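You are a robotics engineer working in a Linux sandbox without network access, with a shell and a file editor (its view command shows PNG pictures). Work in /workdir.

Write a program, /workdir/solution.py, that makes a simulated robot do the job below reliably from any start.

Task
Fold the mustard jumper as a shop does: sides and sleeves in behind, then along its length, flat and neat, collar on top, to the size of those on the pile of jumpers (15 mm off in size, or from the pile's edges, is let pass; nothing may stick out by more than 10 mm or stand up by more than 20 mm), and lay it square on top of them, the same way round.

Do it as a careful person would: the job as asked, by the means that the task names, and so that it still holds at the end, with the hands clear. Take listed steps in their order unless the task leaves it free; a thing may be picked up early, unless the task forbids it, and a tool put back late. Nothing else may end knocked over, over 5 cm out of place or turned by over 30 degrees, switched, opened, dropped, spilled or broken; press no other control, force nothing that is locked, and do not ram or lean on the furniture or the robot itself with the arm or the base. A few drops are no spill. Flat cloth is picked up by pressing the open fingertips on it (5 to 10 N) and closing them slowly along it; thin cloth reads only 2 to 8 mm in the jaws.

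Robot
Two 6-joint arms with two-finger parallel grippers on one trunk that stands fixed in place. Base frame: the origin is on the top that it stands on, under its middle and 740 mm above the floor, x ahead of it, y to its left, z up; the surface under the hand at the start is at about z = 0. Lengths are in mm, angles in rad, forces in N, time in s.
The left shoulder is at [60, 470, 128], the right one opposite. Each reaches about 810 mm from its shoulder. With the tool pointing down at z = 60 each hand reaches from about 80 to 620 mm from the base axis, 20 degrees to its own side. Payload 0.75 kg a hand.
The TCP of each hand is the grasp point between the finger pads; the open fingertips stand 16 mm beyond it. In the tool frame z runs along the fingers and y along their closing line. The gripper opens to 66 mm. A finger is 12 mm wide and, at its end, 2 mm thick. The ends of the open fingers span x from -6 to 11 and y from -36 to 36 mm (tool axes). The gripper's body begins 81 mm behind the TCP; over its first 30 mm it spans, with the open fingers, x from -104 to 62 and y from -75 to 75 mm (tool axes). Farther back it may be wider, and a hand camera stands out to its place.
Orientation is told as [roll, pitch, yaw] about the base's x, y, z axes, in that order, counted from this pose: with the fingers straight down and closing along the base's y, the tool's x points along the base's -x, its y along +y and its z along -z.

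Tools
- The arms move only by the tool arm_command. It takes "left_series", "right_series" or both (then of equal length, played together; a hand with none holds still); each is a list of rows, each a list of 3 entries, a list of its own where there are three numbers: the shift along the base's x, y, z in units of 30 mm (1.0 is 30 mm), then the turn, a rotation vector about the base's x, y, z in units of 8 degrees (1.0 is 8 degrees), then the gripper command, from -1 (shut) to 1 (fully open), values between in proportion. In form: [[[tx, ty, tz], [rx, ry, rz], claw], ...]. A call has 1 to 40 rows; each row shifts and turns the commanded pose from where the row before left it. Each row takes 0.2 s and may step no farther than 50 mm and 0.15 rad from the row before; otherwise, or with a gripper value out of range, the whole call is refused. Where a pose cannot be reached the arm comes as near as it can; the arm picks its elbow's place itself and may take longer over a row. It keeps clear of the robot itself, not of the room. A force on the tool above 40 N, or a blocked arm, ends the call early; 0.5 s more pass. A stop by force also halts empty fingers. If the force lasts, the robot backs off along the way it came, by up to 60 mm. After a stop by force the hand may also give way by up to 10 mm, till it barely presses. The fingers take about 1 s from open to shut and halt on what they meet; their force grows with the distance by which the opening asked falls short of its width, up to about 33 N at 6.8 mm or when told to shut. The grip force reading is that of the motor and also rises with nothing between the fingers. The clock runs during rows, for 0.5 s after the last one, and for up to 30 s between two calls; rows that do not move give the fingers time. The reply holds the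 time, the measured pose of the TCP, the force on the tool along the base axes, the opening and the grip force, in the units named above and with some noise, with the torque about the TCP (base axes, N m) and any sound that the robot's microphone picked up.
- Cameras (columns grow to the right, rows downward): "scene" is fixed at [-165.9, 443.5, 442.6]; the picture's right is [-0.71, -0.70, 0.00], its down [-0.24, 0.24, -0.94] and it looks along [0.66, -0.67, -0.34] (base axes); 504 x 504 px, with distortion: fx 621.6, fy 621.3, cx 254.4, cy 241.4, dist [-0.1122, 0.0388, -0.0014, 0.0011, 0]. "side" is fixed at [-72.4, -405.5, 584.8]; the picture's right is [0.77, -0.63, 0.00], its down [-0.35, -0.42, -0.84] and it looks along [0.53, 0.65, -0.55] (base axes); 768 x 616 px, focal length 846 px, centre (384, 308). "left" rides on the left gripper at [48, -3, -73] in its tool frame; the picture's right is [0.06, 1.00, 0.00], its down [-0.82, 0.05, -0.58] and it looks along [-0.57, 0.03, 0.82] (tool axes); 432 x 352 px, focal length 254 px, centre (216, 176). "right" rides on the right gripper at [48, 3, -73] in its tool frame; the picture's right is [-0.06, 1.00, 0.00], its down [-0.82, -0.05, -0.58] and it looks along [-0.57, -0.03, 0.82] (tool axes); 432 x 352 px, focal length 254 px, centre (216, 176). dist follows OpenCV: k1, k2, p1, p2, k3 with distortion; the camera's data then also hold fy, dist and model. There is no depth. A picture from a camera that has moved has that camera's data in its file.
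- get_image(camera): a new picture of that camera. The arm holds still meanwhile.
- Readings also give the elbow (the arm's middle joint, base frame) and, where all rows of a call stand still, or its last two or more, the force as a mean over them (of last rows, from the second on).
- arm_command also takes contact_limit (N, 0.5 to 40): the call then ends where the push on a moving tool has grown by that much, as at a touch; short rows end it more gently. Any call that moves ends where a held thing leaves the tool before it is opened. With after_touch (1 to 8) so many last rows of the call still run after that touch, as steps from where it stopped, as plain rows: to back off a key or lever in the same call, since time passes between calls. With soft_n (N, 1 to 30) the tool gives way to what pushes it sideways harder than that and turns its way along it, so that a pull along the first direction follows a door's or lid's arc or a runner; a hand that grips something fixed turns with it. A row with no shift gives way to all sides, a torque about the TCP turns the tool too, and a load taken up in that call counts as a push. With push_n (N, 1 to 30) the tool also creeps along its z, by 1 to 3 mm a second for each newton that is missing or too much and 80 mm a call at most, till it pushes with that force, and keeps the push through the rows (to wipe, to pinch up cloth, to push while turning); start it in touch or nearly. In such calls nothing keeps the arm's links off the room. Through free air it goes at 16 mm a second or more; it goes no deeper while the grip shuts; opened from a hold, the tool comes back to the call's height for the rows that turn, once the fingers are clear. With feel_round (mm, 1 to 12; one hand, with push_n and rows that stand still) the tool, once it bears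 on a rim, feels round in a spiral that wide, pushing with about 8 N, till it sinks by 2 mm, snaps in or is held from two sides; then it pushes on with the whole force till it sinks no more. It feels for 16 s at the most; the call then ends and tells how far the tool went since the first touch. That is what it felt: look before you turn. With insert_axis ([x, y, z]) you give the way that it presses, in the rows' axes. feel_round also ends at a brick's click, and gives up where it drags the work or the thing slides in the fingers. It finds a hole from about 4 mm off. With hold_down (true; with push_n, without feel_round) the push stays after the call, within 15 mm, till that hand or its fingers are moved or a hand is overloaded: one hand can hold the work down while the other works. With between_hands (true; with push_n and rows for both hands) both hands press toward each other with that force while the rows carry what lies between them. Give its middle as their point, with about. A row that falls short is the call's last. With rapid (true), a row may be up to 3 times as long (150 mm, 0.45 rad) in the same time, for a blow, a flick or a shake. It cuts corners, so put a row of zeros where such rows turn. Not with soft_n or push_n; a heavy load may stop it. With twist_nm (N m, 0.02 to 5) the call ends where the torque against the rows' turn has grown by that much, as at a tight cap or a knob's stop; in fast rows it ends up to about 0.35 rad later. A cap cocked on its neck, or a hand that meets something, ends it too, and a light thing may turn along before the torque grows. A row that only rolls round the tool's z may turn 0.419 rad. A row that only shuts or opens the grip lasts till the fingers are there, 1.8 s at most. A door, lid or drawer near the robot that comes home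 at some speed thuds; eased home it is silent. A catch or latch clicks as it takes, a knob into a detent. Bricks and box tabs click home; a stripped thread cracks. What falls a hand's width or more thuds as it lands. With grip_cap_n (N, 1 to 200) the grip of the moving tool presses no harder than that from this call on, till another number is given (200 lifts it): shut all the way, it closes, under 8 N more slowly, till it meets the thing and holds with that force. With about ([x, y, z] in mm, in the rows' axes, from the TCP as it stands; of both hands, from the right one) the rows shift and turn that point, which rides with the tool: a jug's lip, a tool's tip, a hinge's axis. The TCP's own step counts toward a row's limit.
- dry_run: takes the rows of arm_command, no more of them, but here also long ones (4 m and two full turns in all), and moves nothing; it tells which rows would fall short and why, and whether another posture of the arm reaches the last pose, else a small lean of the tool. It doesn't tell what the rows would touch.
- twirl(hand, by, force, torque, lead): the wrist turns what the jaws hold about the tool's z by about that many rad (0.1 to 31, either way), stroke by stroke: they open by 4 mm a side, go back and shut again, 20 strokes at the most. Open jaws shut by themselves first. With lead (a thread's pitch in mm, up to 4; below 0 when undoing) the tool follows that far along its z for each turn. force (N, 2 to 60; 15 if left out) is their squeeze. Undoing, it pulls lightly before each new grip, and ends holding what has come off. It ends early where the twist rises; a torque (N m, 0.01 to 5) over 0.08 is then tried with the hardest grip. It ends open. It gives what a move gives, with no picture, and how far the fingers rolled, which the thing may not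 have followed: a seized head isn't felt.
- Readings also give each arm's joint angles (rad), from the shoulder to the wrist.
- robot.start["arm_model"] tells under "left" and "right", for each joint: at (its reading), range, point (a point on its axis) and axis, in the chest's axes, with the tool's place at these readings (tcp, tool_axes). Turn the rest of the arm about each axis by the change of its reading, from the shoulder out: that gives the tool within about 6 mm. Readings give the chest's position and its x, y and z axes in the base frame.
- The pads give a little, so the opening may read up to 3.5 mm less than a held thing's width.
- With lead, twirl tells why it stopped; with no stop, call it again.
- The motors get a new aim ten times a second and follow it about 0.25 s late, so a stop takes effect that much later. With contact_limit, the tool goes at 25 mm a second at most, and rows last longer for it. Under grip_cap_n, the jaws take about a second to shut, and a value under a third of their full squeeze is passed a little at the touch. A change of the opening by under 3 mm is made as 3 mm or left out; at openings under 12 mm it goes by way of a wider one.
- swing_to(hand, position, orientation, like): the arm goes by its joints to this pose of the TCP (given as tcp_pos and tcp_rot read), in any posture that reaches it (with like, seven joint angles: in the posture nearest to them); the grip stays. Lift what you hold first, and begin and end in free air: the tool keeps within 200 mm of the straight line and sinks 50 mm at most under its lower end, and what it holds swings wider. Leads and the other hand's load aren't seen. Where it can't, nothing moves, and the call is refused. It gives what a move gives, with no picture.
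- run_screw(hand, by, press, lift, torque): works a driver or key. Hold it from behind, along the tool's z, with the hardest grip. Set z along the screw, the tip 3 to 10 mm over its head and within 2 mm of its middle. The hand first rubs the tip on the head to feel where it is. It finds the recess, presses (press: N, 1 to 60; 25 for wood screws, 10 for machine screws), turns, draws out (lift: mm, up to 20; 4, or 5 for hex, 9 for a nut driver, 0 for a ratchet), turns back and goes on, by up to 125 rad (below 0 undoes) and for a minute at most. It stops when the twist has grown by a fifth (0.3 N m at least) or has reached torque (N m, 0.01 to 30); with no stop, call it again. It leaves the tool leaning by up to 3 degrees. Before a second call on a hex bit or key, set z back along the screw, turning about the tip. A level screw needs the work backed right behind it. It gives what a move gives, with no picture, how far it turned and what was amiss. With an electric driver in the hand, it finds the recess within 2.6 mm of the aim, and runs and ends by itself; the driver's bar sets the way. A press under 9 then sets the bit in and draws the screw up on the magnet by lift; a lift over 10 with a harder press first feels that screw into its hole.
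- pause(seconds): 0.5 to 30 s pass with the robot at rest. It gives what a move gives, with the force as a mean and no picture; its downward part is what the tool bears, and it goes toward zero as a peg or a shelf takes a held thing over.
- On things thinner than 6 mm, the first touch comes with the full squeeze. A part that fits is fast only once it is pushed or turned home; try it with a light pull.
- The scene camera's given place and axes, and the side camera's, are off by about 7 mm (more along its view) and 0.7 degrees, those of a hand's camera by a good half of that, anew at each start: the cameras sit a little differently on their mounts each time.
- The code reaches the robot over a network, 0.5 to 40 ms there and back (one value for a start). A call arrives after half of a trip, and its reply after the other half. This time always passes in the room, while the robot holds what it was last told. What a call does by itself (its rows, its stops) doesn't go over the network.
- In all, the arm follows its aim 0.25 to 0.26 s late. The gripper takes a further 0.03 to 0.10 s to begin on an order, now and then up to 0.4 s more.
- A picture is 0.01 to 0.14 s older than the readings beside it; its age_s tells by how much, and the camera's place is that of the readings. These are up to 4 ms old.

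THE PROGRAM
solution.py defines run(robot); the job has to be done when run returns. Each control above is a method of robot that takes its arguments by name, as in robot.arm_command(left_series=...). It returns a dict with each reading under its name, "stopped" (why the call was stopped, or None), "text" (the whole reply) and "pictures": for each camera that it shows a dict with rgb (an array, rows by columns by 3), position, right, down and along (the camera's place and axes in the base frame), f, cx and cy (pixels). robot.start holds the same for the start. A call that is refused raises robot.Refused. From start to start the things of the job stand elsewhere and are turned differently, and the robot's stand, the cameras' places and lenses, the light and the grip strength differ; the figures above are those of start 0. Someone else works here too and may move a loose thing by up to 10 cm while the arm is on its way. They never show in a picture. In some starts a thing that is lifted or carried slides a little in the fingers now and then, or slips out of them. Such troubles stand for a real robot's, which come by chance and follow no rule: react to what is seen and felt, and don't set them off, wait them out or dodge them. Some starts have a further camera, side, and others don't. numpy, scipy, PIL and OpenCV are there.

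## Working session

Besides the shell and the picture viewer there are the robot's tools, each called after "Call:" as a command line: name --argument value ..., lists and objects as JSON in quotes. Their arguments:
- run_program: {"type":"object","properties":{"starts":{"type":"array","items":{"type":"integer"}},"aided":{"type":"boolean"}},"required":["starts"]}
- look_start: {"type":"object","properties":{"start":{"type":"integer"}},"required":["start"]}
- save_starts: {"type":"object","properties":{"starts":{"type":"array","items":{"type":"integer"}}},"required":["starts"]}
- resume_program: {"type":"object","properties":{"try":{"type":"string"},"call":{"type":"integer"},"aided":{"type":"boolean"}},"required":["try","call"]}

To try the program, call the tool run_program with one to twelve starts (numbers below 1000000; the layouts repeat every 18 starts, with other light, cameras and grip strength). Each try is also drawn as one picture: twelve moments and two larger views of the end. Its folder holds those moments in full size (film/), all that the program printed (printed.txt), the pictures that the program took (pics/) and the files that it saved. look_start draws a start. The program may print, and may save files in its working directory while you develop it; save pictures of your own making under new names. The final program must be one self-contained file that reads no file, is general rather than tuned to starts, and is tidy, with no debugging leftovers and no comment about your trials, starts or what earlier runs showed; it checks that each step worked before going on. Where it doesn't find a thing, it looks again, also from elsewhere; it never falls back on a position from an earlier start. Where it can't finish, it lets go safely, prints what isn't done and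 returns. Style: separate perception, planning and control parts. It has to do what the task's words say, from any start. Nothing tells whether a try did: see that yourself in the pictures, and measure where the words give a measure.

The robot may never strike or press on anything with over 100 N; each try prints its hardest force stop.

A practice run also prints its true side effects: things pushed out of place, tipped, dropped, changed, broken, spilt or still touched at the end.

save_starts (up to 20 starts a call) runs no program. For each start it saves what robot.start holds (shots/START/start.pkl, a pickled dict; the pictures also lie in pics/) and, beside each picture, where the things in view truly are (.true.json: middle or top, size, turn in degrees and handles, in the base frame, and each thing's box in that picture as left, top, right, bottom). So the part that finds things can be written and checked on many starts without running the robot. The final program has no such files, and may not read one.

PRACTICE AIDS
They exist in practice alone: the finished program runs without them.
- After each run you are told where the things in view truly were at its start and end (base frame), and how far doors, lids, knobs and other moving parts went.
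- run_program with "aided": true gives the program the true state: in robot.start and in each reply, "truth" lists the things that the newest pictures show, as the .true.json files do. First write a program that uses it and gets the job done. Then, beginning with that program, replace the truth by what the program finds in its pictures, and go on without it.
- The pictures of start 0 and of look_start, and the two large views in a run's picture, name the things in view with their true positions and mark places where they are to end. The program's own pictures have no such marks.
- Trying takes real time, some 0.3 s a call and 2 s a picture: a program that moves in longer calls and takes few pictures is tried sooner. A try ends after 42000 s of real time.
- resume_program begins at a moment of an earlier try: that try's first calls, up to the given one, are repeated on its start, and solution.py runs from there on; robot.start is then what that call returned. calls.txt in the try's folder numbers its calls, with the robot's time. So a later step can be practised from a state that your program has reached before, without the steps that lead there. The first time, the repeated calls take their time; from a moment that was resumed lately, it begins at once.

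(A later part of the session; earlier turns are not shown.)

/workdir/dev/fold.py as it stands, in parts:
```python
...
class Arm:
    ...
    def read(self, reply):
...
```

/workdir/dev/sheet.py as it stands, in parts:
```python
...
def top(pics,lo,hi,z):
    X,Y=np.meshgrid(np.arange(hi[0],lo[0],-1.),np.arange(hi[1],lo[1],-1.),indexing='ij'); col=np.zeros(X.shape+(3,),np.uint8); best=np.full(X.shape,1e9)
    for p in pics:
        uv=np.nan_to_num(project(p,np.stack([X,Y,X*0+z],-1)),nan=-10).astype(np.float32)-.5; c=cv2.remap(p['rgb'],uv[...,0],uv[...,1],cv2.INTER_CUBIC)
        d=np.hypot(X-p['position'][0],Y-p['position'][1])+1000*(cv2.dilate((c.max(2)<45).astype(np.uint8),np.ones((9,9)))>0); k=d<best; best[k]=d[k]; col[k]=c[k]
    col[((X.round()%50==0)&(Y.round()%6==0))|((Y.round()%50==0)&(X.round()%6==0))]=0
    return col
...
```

Call:
run_program --starts '[9,27,45,63,6,24,42,60,15,33,51,69]' --aided true

```text
start 9: the program ran to its end; ended at 333 s after 260 calls; force stops 0; side effects: fj pile was pushed out of place; picture: runs/023_start9/film.png
truly, at the start (base frame, mm): mustard jumper middle [317.0, 0.0, 2.0], its own corners (two of the hem, then the upper outer ends) [[418.0, 353.0, 6.0], [418.0, -353.0, 6.0], [175.0, -164.0, 1.0], [175.0, 164.0, 1.0]], the middle of its top edge [134.0, 0.0, 2.0], 100% lying open; folded blue jumper middle [299.0, 556.0, 64.0], turned 97.0 degrees; folded red jumper middle [295.0, 545.0, 38.0], turned 98.0 degrees; folded green jumper middle [302.0, 543.0, 13.0], turned 95.0 degrees
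truly, at the end (base frame, mm): mustard jumper middle [378.0, 182.0, 90.0], its own corners (two of the hem, then the upper outer ends) [[380.0, 237.0, 83.0], [418.0, 166.0, 100.0], [294.0, 181.0, 81.0], [325.0, 69.0, 54.0]], the middle of its top edge [250.0, 181.0, 78.0], 27% lying open; folded blue jumper middle [341.0, 169.0, 64.0], turned 96.0 degrees; folded red jumper middle [337.0, 160.0, 38.0], turned 97.0 degrees; folded green jumper middle [344.0, 159.0, 13.0], turned 94.0 degrees

start 27: the program ran to its end; ended at 301 s after 235 calls; force stops 0; side effects: fj pile was pushed out of place; picture: runs/023_start27/film.png
truly, at the start (base frame, mm): mustard jumper middle [317.0, 0.0, 2.0], its own corners (two of the hem, then the upper outer ends) [[418.0, 353.0, 6.0], [418.0, -353.0, 6.0], [175.0, -164.0, 1.0], [175.0, 164.0, 1.0]], the middle of its top edge [134.0, 0.0, 2.0], 100% lying open
truly, at the end (base frame, mm): mustard jumper middle [352.0, 164.0, 94.0], its own corners (two of the hem, then the upper outer ends) [[350.0, 190.0, 101.0], [367.0, 115.0, 93.0], [308.0, 205.0, 84.0], [307.0, 135.0, 89.0]], the middle of its top edge [249.0, 151.0, 77.0], 22% lying open; folded blue jumper middle [339.0, 167.0, 64.0], turned 96.0 degrees; folded red jumper middle [335.0, 158.0, 38.0], turned 97.0 degrees; folded green jumper middle [342.0, 156.0, 13.0], turned 94.0 degrees

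start 45: the program ran to its end; ended at 350 s after 268 calls; force stops 0; side effects: fj pile was pushed out of place; picture: runs/023_start45/film.png
truly, at the start (base frame, mm): mustard jumper middle [317.0, 0.0, 2.0], its own corners (two of the hem, then the upper outer ends) [[418.0, 353.0, 6.0], [418.0, -353.0, 6.0], [175.0, -164.0, 1.0], [175.0, 164.0, 1.0]], the middle of its top edge [134.0, 0.0, 2.0], 100% lying open
truly, at the end (base frame, mm): mustard jumper middle [372.0, 181.0, 93.0], its own corners (two of the hem, then the upper outer ends) [[257.0, 124.0, 82.0], [360.0, 246.0, 78.0], [317.0, 235.0, 90.0], [311.0, 80.0, 78.0]], the middle of its top edge [245.0, 199.0, 78.0], 27% lying open; folded blue jumper middle [340.0, 168.0, 64.0], turned 96.0 degrees; folded red jumper middle [337.0, 159.0, 38.0], turned 97.0 degrees; folded green jumper middle [343.0, 157.0, 13.0], turned 95.0 degrees

start 63: the program ran to its end; ended at 357 s after 278 calls; force stops 0; side effects: fj pile was pushed out of place; picture: runs/023_start63/film.png
truly, at the start (base frame, mm): mustard jumper middle [317.0, 0.0, 2.0], its own corners (two of the hem, then the upper outer ends) [[418.0, 353.0, 6.0], [418.0, -353.0, 6.0], [175.0, -164.0, 1.0], [175.0, 164.0, 1.0]], the middle of its top edge [134.0, 0.0, 2.0], 100% lying open; folded blue jumper middle [299.0, 556.0, 64.0], turned 97.0 degrees; folded red jumper middle [295.0, 545.0, 38.0], turned 98.0 degrees; folded green jumper middle [302.0, 543.0, 13.0], turned 95.0 degrees
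truly, at the end (base frame, mm): mustard jumper middle [369.0, 172.0, 94.0], its own corners (two of the hem, then the upper outer ends) [[417.0, 237.0, 92.0], [418.0, 125.0, 97.0], [334.0, 177.0, 83.0], [282.0, 120.0, 82.0]], the middle of its top edge [241.0, 198.0, 77.0], 24% lying open; folded blue jumper middle [338.0, 166.0, 64.0], turned 96.0 degrees; folded red jumper middle [334.0, 157.0, 38.0], turned 97.0 degrees; folded green jumper middle [341.0, 156.0, 13.0], turned 94.0 degrees

start 6: the program ran to its end; ended at 311 s after 257 calls; force stops 0; side effects: fj pile was pushed out of place; picture: runs/023_start6/film.png
truly, at the start (base frame, mm): mustard jumper middle [367.0, -50.0, 2.0], its own corners (two of the hem, then the upper outer ends) [[468.0, 303.0, 6.0], [468.0, -403.0, 6.0], [225.0, -214.0, 1.0], [225.0, 114.0, 1.0]], the middle of its top edge [184.0, -50.0, 2.0], 100% lying open; folded blue jumper middle [336.0, 478.0, 64.0], turned 111.0 degrees; folded red jumper middle [333.0, 465.0, 38.0], turned 112.0 degrees; folded green jumper middle [340.0, 462.0, 13.0], turned 110.0 degrees
truly, at the end (base frame, mm): mustard jumper middle [417.0, 159.0, 77.0], its own corners (two of the hem, then the upper outer ends) [[437.0, 151.0, 92.0], [445.0, 177.0, 73.0], [380.0, 263.0, 81.0], [385.0, 68.0, 25.0]], the middle of its top edge [319.0, 149.0, 81.0], 28% lying open; folded blue jumper middle [347.0, 166.0, 64.0], turned 86.0 degrees; folded red jumper middle [340.0, 167.0, 38.0], turned 88.0 degrees; folded green jumper middle [344.0, 161.0, 13.0], turned 85.0 degrees

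start 24: the program ran to its end; ended at 319 s after 254 calls; force stops 0; side effects: fj pile was pushed out of place; picture: runs/023_start24/film.png
truly, at the start (base frame, mm): mustard jumper middle [367.0, -50.0, 2.0], its own corners (two of the hem, then the upper outer ends) [[468.0, 303.0, 6.0], [468.0, -403.0, 6.0], [225.0, -214.0, 1.0], [225.0, 114.0, 1.0]], the middle of its top edge [184.0, -50.0, 2.0], 100% lying open; folded blue jumper middle [336.0, 478.0, 64.0], turned 111.0 degrees; folded red jumper middle [333.0, 465.0, 38.0], turned 112.0 degrees; folded green jumper middle [340.0, 462.0, 13.0], turned 110.0 degrees
truly, at the end (base frame, mm): mustard jumper middle [395.0, 156.0, 97.0], its own corners (two of the hem, then the upper outer ends) [[388.0, 154.0, 85.0], [369.0, 179.0, 85.0], [346.0, 217.0, 88.0], [324.0, 133.0, 78.0]], the middle of its top edge [279.0, 183.0, 78.0], 23% lying open; folded blue jumper middle [346.0, 164.0, 64.0], turned 86.0 degrees; folded red jumper middle [339.0, 166.0, 38.0], turned 87.0 degrees; folded green jumper middle [343.0, 160.0, 13.0], turned 85.0 degrees

start 42: the program ran to its end; ended at 313 s after 250 calls; force stops 0; side effects: fj pile was pushed out of place; picture: runs/023_start42/film.png
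truly, at the start (base frame, mm): mustard jumper middle [367.0, -50.0, 2.0], its own corners (two of the hem, then the upper outer ends) [[468.0, 303.0, 6.0], [468.0, -403.0, 6.0], [225.0, -214.0, 1.0], [225.0, 114.0, 1.0]], the middle of its top edge [184.0, -50.0, 2.0], 100% lying open; folded blue jumper middle [336.0, 478.0, 64.0], turned 111.0 degrees; folded red jumper middle [333.0, 465.0, 38.0], turned 112.0 degrees; folded green jumper middle [340.0, 462.0, 13.0], turned 110.0 degrees
truly, at the end (base frame, mm): mustard jumper middle [362.0, 160.0, 96.0], its own corners (two of the hem, then the upper outer ends) [[366.0, 197.0, 102.0], [348.0, 102.0, 100.0], [336.0, 208.0, 84.0], [315.0, 137.0, 83.0]], the middle of its top edge [263.0, 178.0, 78.0], 23% lying open; folded blue jumper middle [344.0, 168.0, 64.0], turned 86.0 degrees; folded red jumper middle [336.0, 168.0, 38.0], turned 87.0 degrees; folded green jumper middle [341.0, 162.0, 13.0], turned 84.0 degrees

start 60: the program ran to its end; ended at 307 s after 251 calls; force stops 0; side effects: fj pile was pushed out of place; picture: runs/023_start60/film.png
truly, at the start (base frame, mm): mustard jumper middle [367.0, -50.0, 2.0], its own corners (two of the hem, then the upper outer ends) [[468.0, 303.0, 6.0], [468.0, -403.0, 6.0], [225.0, -214.0, 1.0], [225.0, 114.0, 1.0]], the middle of its top edge [184.0, -50.0, 2.0], 100% lying open; folded blue jumper middle [336.0, 478.0, 64.0], turned 111.0 degrees; folded red jumper middle [333.0, 465.0, 38.0], turned 112.0 degrees; folded green jumper middle [340.0, 462.0, 13.0], turned 110.0 degrees
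truly, at the end (base frame, mm): mustard jumper middle [379.0, 160.0, 99.0], its own corners (two of the hem, then the upper outer ends) [[371.0, 151.0, 106.0], [367.0, 221.0, 82.0], [293.0, 212.0, 86.0], [338.0, 89.0, 101.0]], the middle of its top edge [249.0, 147.0, 78.0], 23% lying open; folded blue jumper middle [344.0, 163.0, 64.0], turned 85.0 degrees; folded red jumper middle [336.0, 164.0, 38.0], turned 86.0 degrees; folded green jumper middle [341.0, 158.0, 13.0], turned 83.0 degrees

start 15: the program ran to its end; ended at 627 s after 474 calls; force stops 0; side effects: none; picture: runs/023_start15/film.png
truly, at the start (base frame, mm): mustard jumper middle [320.0, -56.0, 2.0], its own corners (two of the hem, then the upper outer ends) [[413.0, 299.0, 6.0], [429.0, -407.0, 6.0], [182.0, -223.0, 1.0], [175.0, 105.0, 1.0]], the middle of its top edge [137.0, -60.0, 2.0], 100% lying open
truly, at the end (base frame, mm): mustard jumper middle [308.0, -175.0, 11.0], its own corners (two of the hem, then the upper outer ends) [[253.0, -191.0, 15.0], [312.0, -221.0, 16.0], [241.0, -45.0, 10.0], [454.0, -172.0, 13.0]], the middle of its top edge [362.0, -76.0, 4.0], 32% lying open; folded blue jumper middle [373.0, 548.0, 64.0], turned 60.0 degrees; folded green jumper middle [374.0, 544.0, 13.0], turned 59.0 degrees

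start 33: the program ran to its end; ended at 303 s after 232 calls; force stops 0; side effects: fj pile was pushed out of place; picture: runs/023_start33/film.png
truly, at the start (base frame, mm): mustard jumper middle [320.0, -56.0, 2.0], its own corners (two of the hem, then the upper outer ends) [[413.0, 299.0, 6.0], [429.0, -407.0, 6.0], [182.0, -223.0, 1.0], [175.0, 105.0, 1.0]], the middle of its top edge [137.0, -60.0, 2.0], 100% lying open
truly, at the end (base frame, mm): mustard jumper middle [355.0, 168.0, 92.0], its own corners (two of the hem, then the upper outer ends) [[408.0, 228.0, 99.0], [406.0, 129.0, 87.0], [278.0, 178.0, 80.0], [279.0, 136.0, 83.0]], the middle of its top edge [238.0, 171.0, 61.0], 23% lying open; folded blue jumper middle [340.0, 162.0, 64.0], turned 95.0 degrees; folded red jumper middle [336.0, 154.0, 38.0], turned 96.0 degrees; folded green jumper middle [342.0, 153.0, 13.0], turned 94.0 degrees

start 51: the program ran to its end; ended at 326 s after 248 calls; force stops 0; side effects: fj pile was pushed out of place; picture: runs/023_start51/film.png
truly, at the start (base frame, mm): mustard jumper middle [320.0, -56.0, 2.0], its own corners (two of the hem, then the upper outer ends) [[413.0, 299.0, 6.0], [429.0, -407.0, 6.0], [182.0, -223.0, 1.0], [175.0, 105.0, 1.0]], the middle of its top edge [137.0, -60.0, 2.0], 100% lying open
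truly, at the end (base frame, mm): mustard jumper middle [347.0, 152.0, 89.0], its own corners (two of the hem, then the upper outer ends) [[292.0, 105.0, 85.0], [269.0, 172.0, 88.0], [302.0, 231.0, 78.0], [299.0, 76.0, 97.0]], the middle of its top edge [242.0, 134.0, 67.0], 27% lying open; folded blue jumper middle [339.0, 162.0, 64.0], turned 95.0 degrees; folded red jumper middle [335.0, 155.0, 38.0], turned 96.0 degrees; folded green jumper middle [341.0, 154.0, 13.0], turned 93.0 degrees

start 69: the program ran to its end; ended at 299 s after 239 calls; force stops 0; side effects: fj pile was pushed out of place; picture: runs/023_start69/film.png
truly, at the start (base frame, mm): mustard jumper middle [320.0, -56.0, 2.0], its own corners (two of the hem, then the upper outer ends) [[413.0, 299.0, 6.0], [429.0, -407.0, 6.0], [182.0, -223.0, 1.0], [175.0, 105.0, 1.0]], the middle of its top edge [137.0, -60.0, 2.0], 100% lying open; folded red jumper middle [372.0, 552.0, 38.0], turned 61.0 degrees; folded green jumper middle [374.0, 544.0, 13.0], turned 59.0 degrees
truly, at the end (base frame, mm): mustard jumper middle [316.0, 164.0, 87.0], its own corners (two of the hem, then the upper outer ends) [[270.0, 140.0, 98.0], [188.0, 146.0, 7.0], [279.0, 191.0, 82.0], [279.0, 139.0, 90.0]], the middle of its top edge [232.0, 177.0, 67.0], 25% lying open; folded blue jumper middle [336.0, 162.0, 64.0], turned 96.0 degrees; folded red jumper middle [333.0, 154.0, 38.0], turned 97.0 degrees; folded green jumper middle [340.0, 152.0, 13.0], turned 95.0 degrees
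```

```bash
cd /workdir/dev; cat > summ.py <<'E'
import sys,glob,re
for run in sorted(glob.glob(f'/workdir/runs/{sys.argv[1]}_start*'),key=lambda x:int(x.split('start')[-1])):
    L=open(run+'/log.txt').read(); o=[]
    for part in L.split('== ')[1:]:
        n=part.split()[0]; t=re.findall(r'top(\d+)',part); g=[re.findall(r' g([\d.]+)',l) for l in part.split('\n') if l.startswith('  hold')]
        sb=re.findall(r'SETBACK (.*)',part); pk=re.findall(r'packet \S+ (\S+)',part); tp=re.findall(r'  top \S+ (\S+)',part)
        if n in('cal','pile','fetch') and not sb: continue
        o.append(n[:3]+n[-1]+(':'+t[-1] if t else '')+(' g'+'/'.join(g[0]) if g else '')+(' '+pk[-1] if pk and n=='length' else '')+(' '+tp[-1] if tp and n=='square' else '')+''.join(f' [{x[:26]}]' for x in dict.fromkeys(sb)))
    print(run.split('start')[-1],' '.join(o),*(re.findall(r'END (\[.+\])',L)+re.findall(r'\w*Error.*',L)))
E
python3 summ.py 023; A=.9 python3 sheet.py 023 'sleeveR_end_*,side2_end_*,length_end_*,square_left@1' 8 2000
```

```text
6 sleL:28 g2.4 sleR:31 g2.4 sid1:39 g3.3/2.4 sid2:38 g2.1/2.4 lenh:50 g3.9/4.2 177x234 turn:49 layy:49 g8.1/3.6 sque:108 154x218 retn:108 [] t 310 real 3115  T:M neck[319, 149, 81] c[417, 159, 77]
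9 sleL:23 g2.6 sleR:22 g2.6 sid1:33 g3.4/5.5 sid2:31 g3.1/7.5 lenh:47 g3.1/2.6 169x191 turn:46 layy:46 g11.7/4.7 sque:124 183x206 retn:124 [] t 333 real 3895  T:M neck[250, 181, 78] c[378, 182, 90]
15 sleL:29 g2.3 sleR:27 g3.3 sid1:31 g3.3/2.3 sid2:33 g2.3/5.3 lenh:40 g4.3/4.6 171x244 turn:36 [a hand fell short of its a] [the packet does not follow] feth:36 [the pile does not follow t] retn:36 ['could not bring the pile nearer: the pile does not follow the hand'] t 627 real 4319  T:M neck[362, -76, 4] c[308, -175, 11]
24 sleL:25 g2.2 sleR:25 g2.2 sid1:34 g2.6/2.6 sid2:29 g2.4/2.2 lenh:54 g2.6/5.5 166x182 turn:44 layy:44 g8.6/10.3 sque:139 168x170 retn:139 [] t 319 real 3376  T:M neck[279, 183, 78] c[395, 156, 97]
27 sleL:22 g2.5 sleR:27 g2.8 sid1:34 g4.5/6.2 sid2:36 g4.8/4.5 lenh:38 g4.2/4.8 169x186 turn:36 layy:36 g5.9/8.7 sque:120 175x176 retn:120 [] t 301 real 3544  T:M neck[249, 151, 77] c[352, 164, 94]
33 sleL:30 g2.4 sleR:26 g2.5 sid1:31 g3.1/4.0 sid2:34 g5.8/5.2 lenh:50 g3.1/4.5 168x180 turn:43 layy:43 g10.7/8.5 sque:118 176x170 retn:118 [] t 303 real 3693  T:M neck[238, 171, 61] c[355, 168, 92]
42 sleL:20 g2.4 sleR:26 g2.4 sid1:37 g2.0/2.6 sid2:38 g2.2/2.4 lenh:42 g2.4/4.8 169x182 turn:37 layy:37 g6.5/5.4 sque:130 168x175 retn:130 [] t 313 real 3541  T:M neck[263, 178, 78] c[362, 160, 96]
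45 sleL:34 g2.6 sleR:34 g2.6 sid1:41 g6.0/2.4 sid2:38 g3.5/6.3 lenh:55 g2.0/2.8 169x181 turn:43 layy:43 g8.2/11.6 sque:133 200x197 retn:133 [] t 350 real 4039  T:M neck[245, 199, 78] c[372, 181, 93]
51 sleL:25 g1.9 sleR:26 g4.4 sid1:34 g3.1/2.9 sid2:31 g3.1/4.8 lenh:45 g3.6/2.9 169x209 turn:44 layy:44 g8.0/10.3 sque:119 174x211 retn:119 [] t 326 real 3574  T:M neck[242, 134, 67] c[347, 152, 89]
60 sleL:31 g2.3 [a hand fell short of its a] sleR:30 g2.0 sid1:32 g3.2/2.3 sid2:30 g2.3/2.9 lenh:56 g3.2/3.5 168x164 turn:51 layy:51 g9.9/9.3 sque:142 187x152 retn:142 [] t 307 real 3401  T:M neck[249, 147, 78] c[379, 160, 99]
63 sleL:19 g2.7 sleR:25 g2.7 sid1:28 g2.4/7.0 sid2:28 g4.9/5.1 [a move was stopped: stoppe] lenh:49 g2.4/4.3 170x181 turn:40 layy:40 g11.3/9.2 sque:127 192x174 retn:127 [] t 357 real 3909  T:M neck[241, 198, 77] c[369, 172, 94]
69 sleL:31 g2.3 sleR:29 g2.7 sid1:35 g3.2/3.0 sid2:35 g4.2/7.4 lenh:40 g2.9/3.2 170x184 turn:37 layy:37 g8.1/8.3 sque:117 178x183 retn:117 [] t 299 real 3244  T:M neck[232, 177, 67] c[316, 164, 87]
```

View /tmp/s.png

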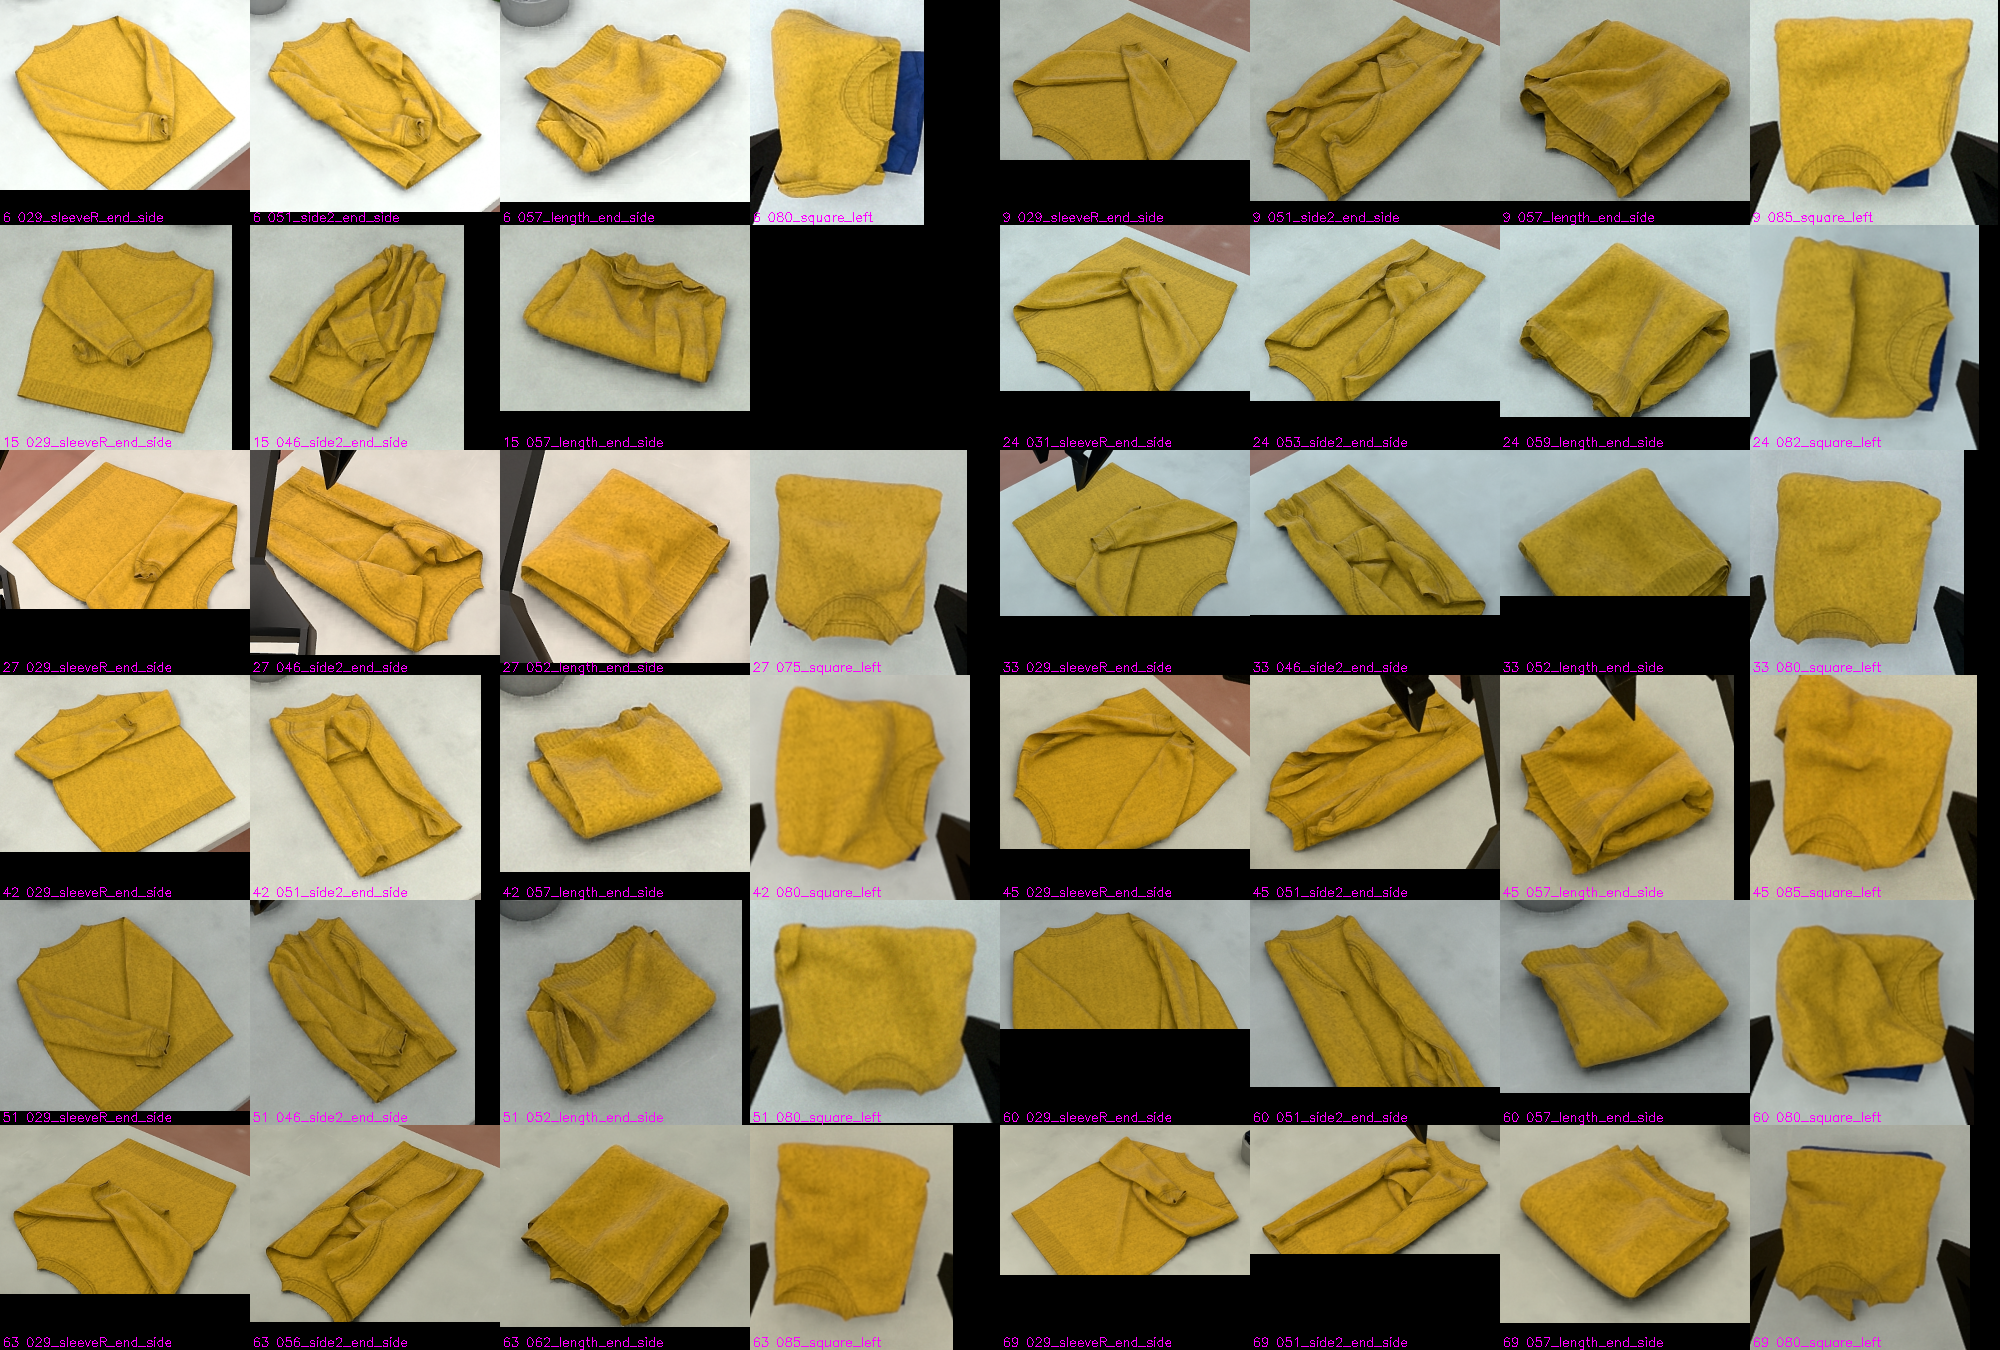

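```bash
cd /workdir/dev; A=.8 python3 sheet.py 023_start33,023_start63,023_start27,023_start42,023_start69 'side1_end_*,side2_end_*,turn_end_*,square_end_*,square_left@0' 5 1900
```

```text
(no output)
```

View /tmp/s.png

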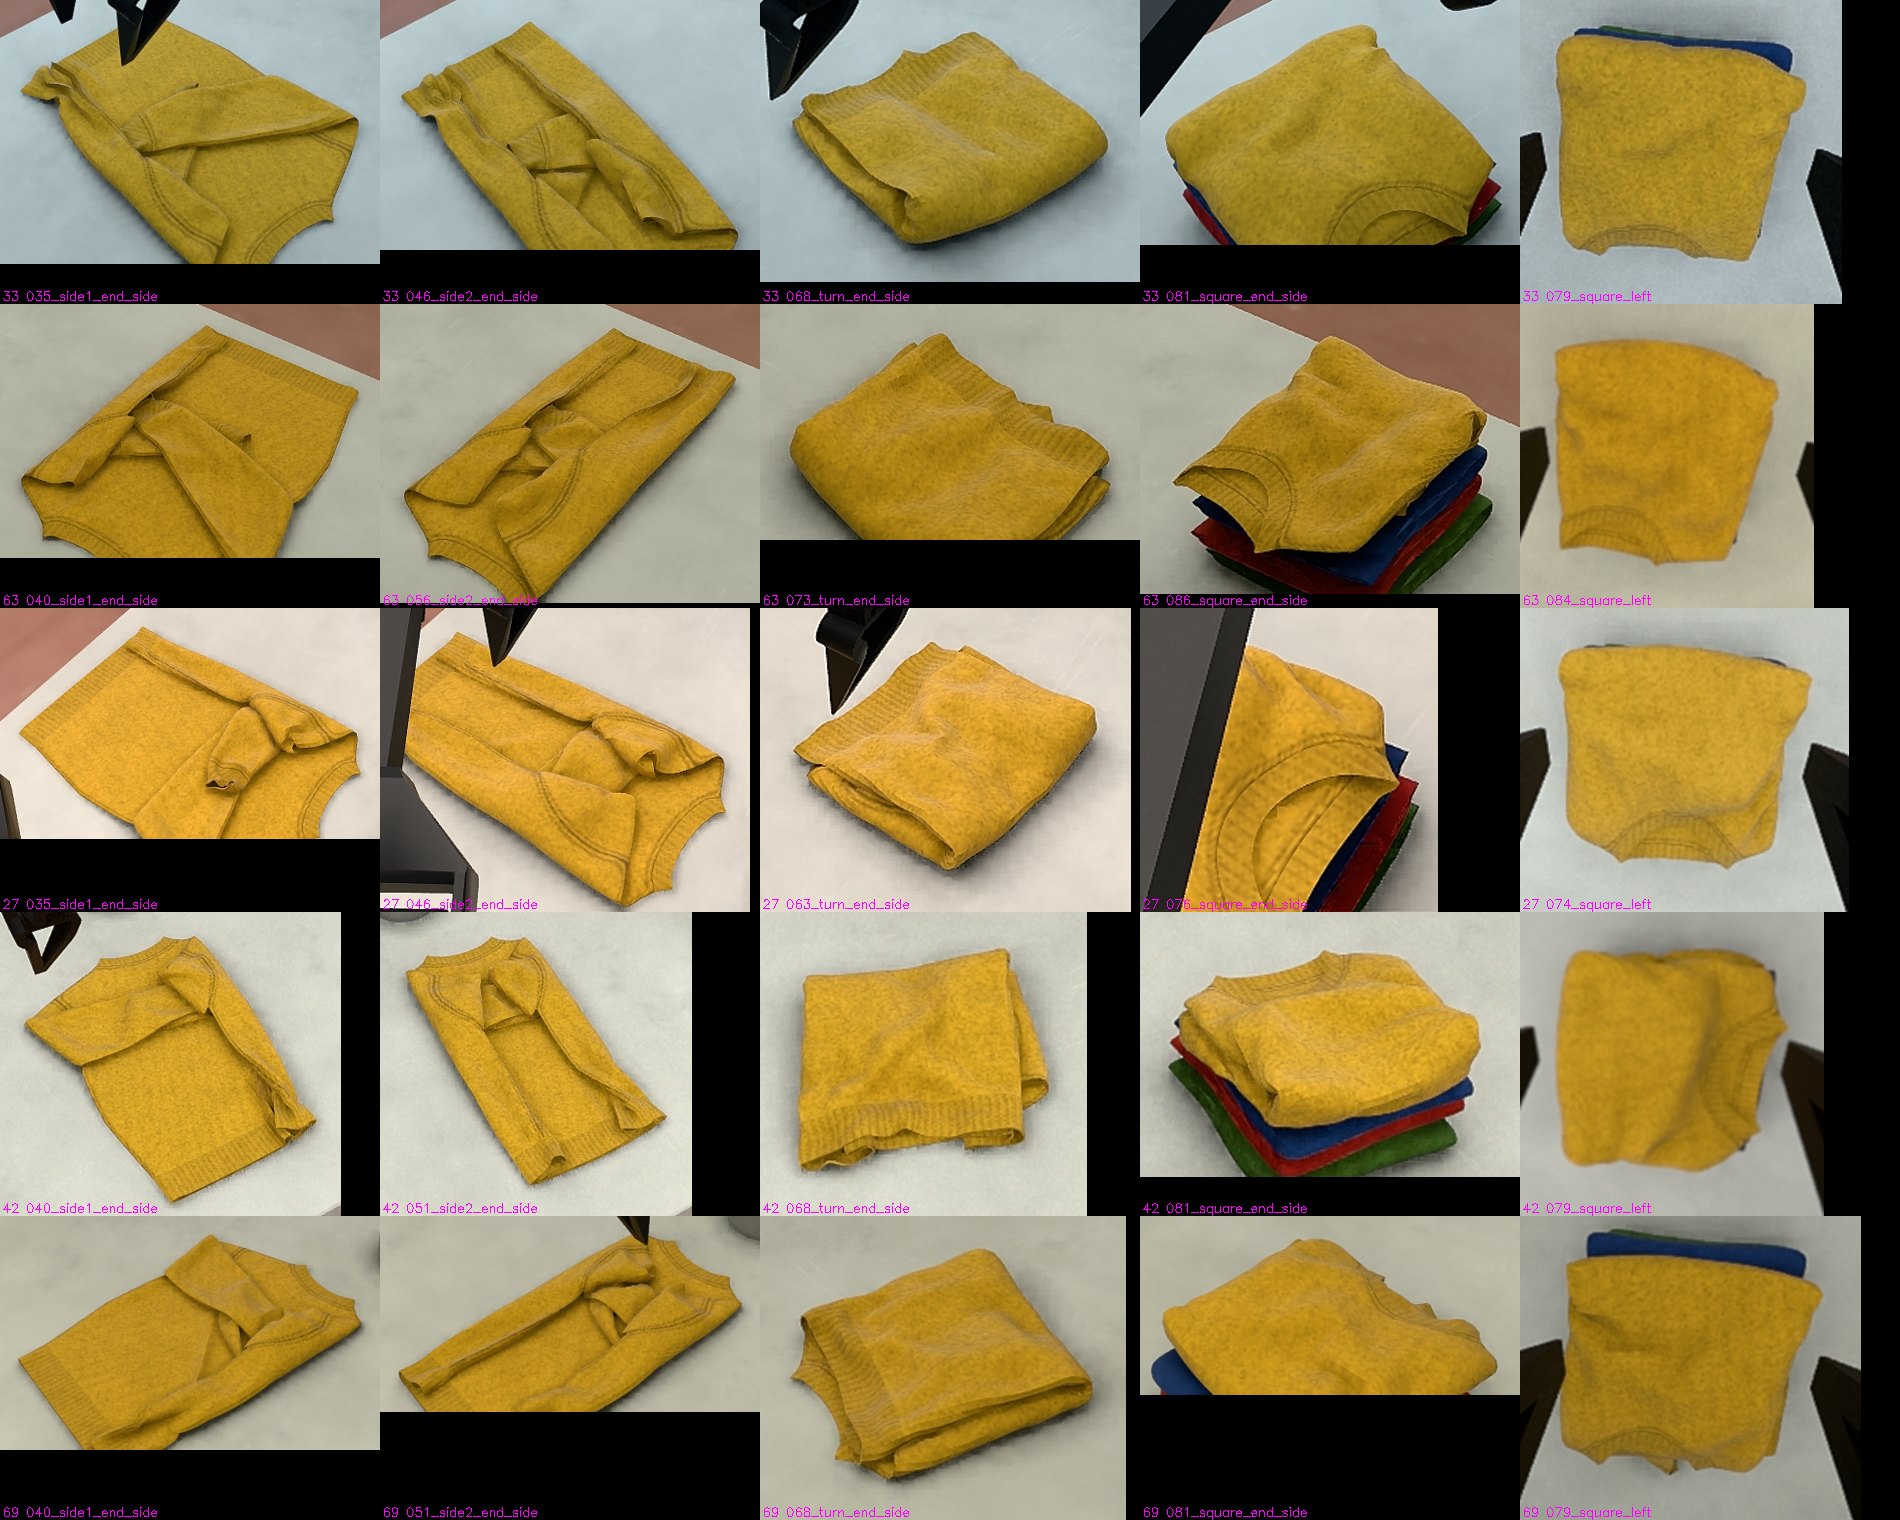

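```bash
cd /workdir; for s in 6 9 15 24 27 33 42 51 63 69; do echo -n "$s "; awk '/== side1/,/== turn/' runs/023_start$s/log.txt | grep "hold" | awk 'NR%2==0' | sed 's/  hold //; s/ F-\?[0-9]* g[0-9.]*//g; s/\[[-0-9]*, [-0-9]*, \([-0-9]*\)\] e/z\1 e/g' | tr '\n' ' '; echo; done; for s in 27 33 42 63 69; do echo $s; grep "across" runs/023_start$s/log.txt | cut -c9-150 | awk '/\[0, 0\]/{next} {a[NR]=$0} END{for(i=1;i<=NR;i++) if(a[i]!="") print a[i]}' | head -5; done
```

```text
6 |r z10 e[3, -1, -12] |l z13 e[1, 0, 2] |l z9 e[5, 5, -12] |r z13 e[0, -2, 1] |l z37 e[1, -3, 9] |r z37 e[2, -1, 9] 
9 |r z12 e[4, 1, -10] |l z14 e[-2, 2, 2] |l z16 e[4, 1, -6] |r z14 e[3, 0, 3] |l z35 e[2, -2, 8] |r z35 e[3, 2, 7] 
15 |r z12 e[5, 2, -10] |l z5 e[6, 3, -7] |l z7 e[11, -2, -14] |r z11 e[-2, -2, 0] |l z18 e[6, 4, -9] |r z36 e[6, 0, 8] 
24 |r z9 e[-1, -1, -13] |l z14 e[2, 1, 3] |l z11 e[-1, 0, -11] |r z14 e[-2, -3, 3] |l z37 e[3, -2, 9] |r z38 e[3, 0, 10] 
27 |l z13 e[2, 1, -9] |r z19 e[1, 3, 7] |r z19 e[2, 0, -3] |l z11 e[1, 2, -1] |l z35 e[3, -3, 7] |r z38 e[3, 0, 11] 
33 |r z16 e[2, 0, -5] |l z4 e[0, 4, -8] |l z10 e[3, -4, -11] |r z11 e[-3, 0, 0] |l z23 e[4, 2, -5] |r z34 e[4, 0, 7] 
42 |r z26 e[4, 2, 4] |l z14 e[3, -1, 3] |l z27 e[4, -1, 5] |r z12 e[3, -2, 1] |l z37 e[2, 2, 9] |r z36 e[5, 3, 8] 
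51 |r z14 e[3, 0, -7] |l z13 e[-1, 2, 2] |l z13 e[4, 1, -8] |r z15 e[1, 0, 3] |l z37 e[4, -1, 9] |r z37 e[3, 2, 10] 
63 |r z10 e[1, 3, -12] |l z13 e[1, 3, 1] |l z28 e[0, 0, 0] |l z27 e[2, 1, 6] |r z19 e[0, -2, 7] |l z46 e[4, -1, 18] |r z43 e[1, 4, 16] 
69 |r z14 e[1, -2, -7] |l z10 e[2, 0, -1] |l z15 e[2, 0, -7] |r z14 e[1, -1, 3] |l z37 e[5, -2, 9] |r z36 e[4, 4, 9] 
27
 [-88, 165] [-88, 177] [-87, 161] [-90, 153] [-89, 145] [-87, 140] along [-8, 365] [3, 366] [-7, 366]
 [-90, 168] [-89, 178] [-87, 164] [-89, 154] [-89, 147] [-87, 133] along [-5, 363] [5, 364] [-8, 365]
 [-92, 94] [-92, 93] [-91, 90] [-90, 90] [-84, 85] [-82, 86] along [4, 367] [11, 367] [-2, 365]
 [-92, 93] [-94, 94] [-95, 90] along [-83, 85] [-84, 86] [-87, 84] [-85, 85] [-85, 84]
 [-88, 90] [-93, 94] [-97, 90] along [-80, 89] [-83, 89] [-84, 81] [-84, 85] [-82, 83]
33
 [-166, 84] [-175, 85] [-170, 85] [-156, 85] [-147, 74] [-136, 78] along [-3, 365] [6, 362] [1, 359]
 [-174, 84] [-175, 86] [-170, 86] [-157, 91] [-148, 89] [-133, 101] along [-7, 358] [5, 357] [3, 353]
 [-79, 86] [-84, 87] [-87, 87] [-90, 88] [-91, 86] [-84, 95] along [-3, 365] [12, 367] [9, 364]
 [-92, 89] [-90, 90] [-92, 91] along [-83, 82] [-84, 86] [-87, 84] [-84, 87] [-82, 84]
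 [-89, 85] [-86, 88] [-90, 90] along [-84, 85] [-88, 86] [-85, 81] [-79, 85] [-76, 83]
42
 [-161, 78] [-184, 78] [-167, 77] [-154, 75] [-143, 60] [-135, 54] along [-5, 365] [4, 363] [-2, 359]
 [-158, 74] [-187, 75] [-168, 74] [-155, 77] [-147, 63] [-134, 80] along [-1, 365] [9, 363] [7, 356]
 [-87, 89] [-87, 95] [-87, 87] [-88, 88] [-87, 79] [-82, 95] along [-6, 364] [8, 367] [-4, 362]
 [-89, 89] [-94, 92] [-89, 86] along [-85, 89] [-84, 85] [-86, 80] [-84, 95] [-84, 90]
 [-89, 88] [-93, 94] [-91, 77] along [-83, 89] [-85, 89] [-87, 75] [-84, 90] [-83, 91]
63
 [-159, 102] [-164, 100] [-158, 95] [-153, 96] [-146, 97] [-138, 88] along [-1, 366] [5, 366] [2, 365]
 [-164, 110] [-164, 107] [-159, 98] [-155, 95] [-147, 96] [-135, 90] along [-8, 365] [6, 367] [-1, 365]
 [-166, 101] [-171, 98] [-163, 91] [-161, 88] [-147, 85] [-133, 77] along [-4, 364] [3, 367] [5, 368]
 [-88, 93] [-88, 89] [-88, 87] [-88, 88] [-89, 88] [-82, 87] along [5, 366] [2, 367] [12, 364]
 [-90, 86] [-92, 94] [-91, 93] along [-84, 84] [-85, 82] [-87, 83] [-84, 88] [-84, 90]
69
 [-168, 80] [-183, 81] [-166, 81] [-154, 85] [-147, 77] [-135, 80] along [-5, 365] [6, 363] [0, 360]
 [-168, 97] [-173, 96] [-159, 92] [-152, 91] [-147, 83] [-133, 81] along [1, 364] [11, 366] [7, 366]
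 [-92, 90] [-91, 92] [-90, 90] [-91, 91] [-88, 87] [-82, 85] along [-5, 367] [9, 367] [2, 365]
 [-94, 91] [-92, 92] [-88, 94] along [-87, 81] [-87, 93] [-85, 84] [-83, 93] [-84, 86]
 [-93, 91] [-91, 92] [-89, 92] along [-83, 86] [-85, 91] [-86, 80] [-81, 91] [-79, 88]
```

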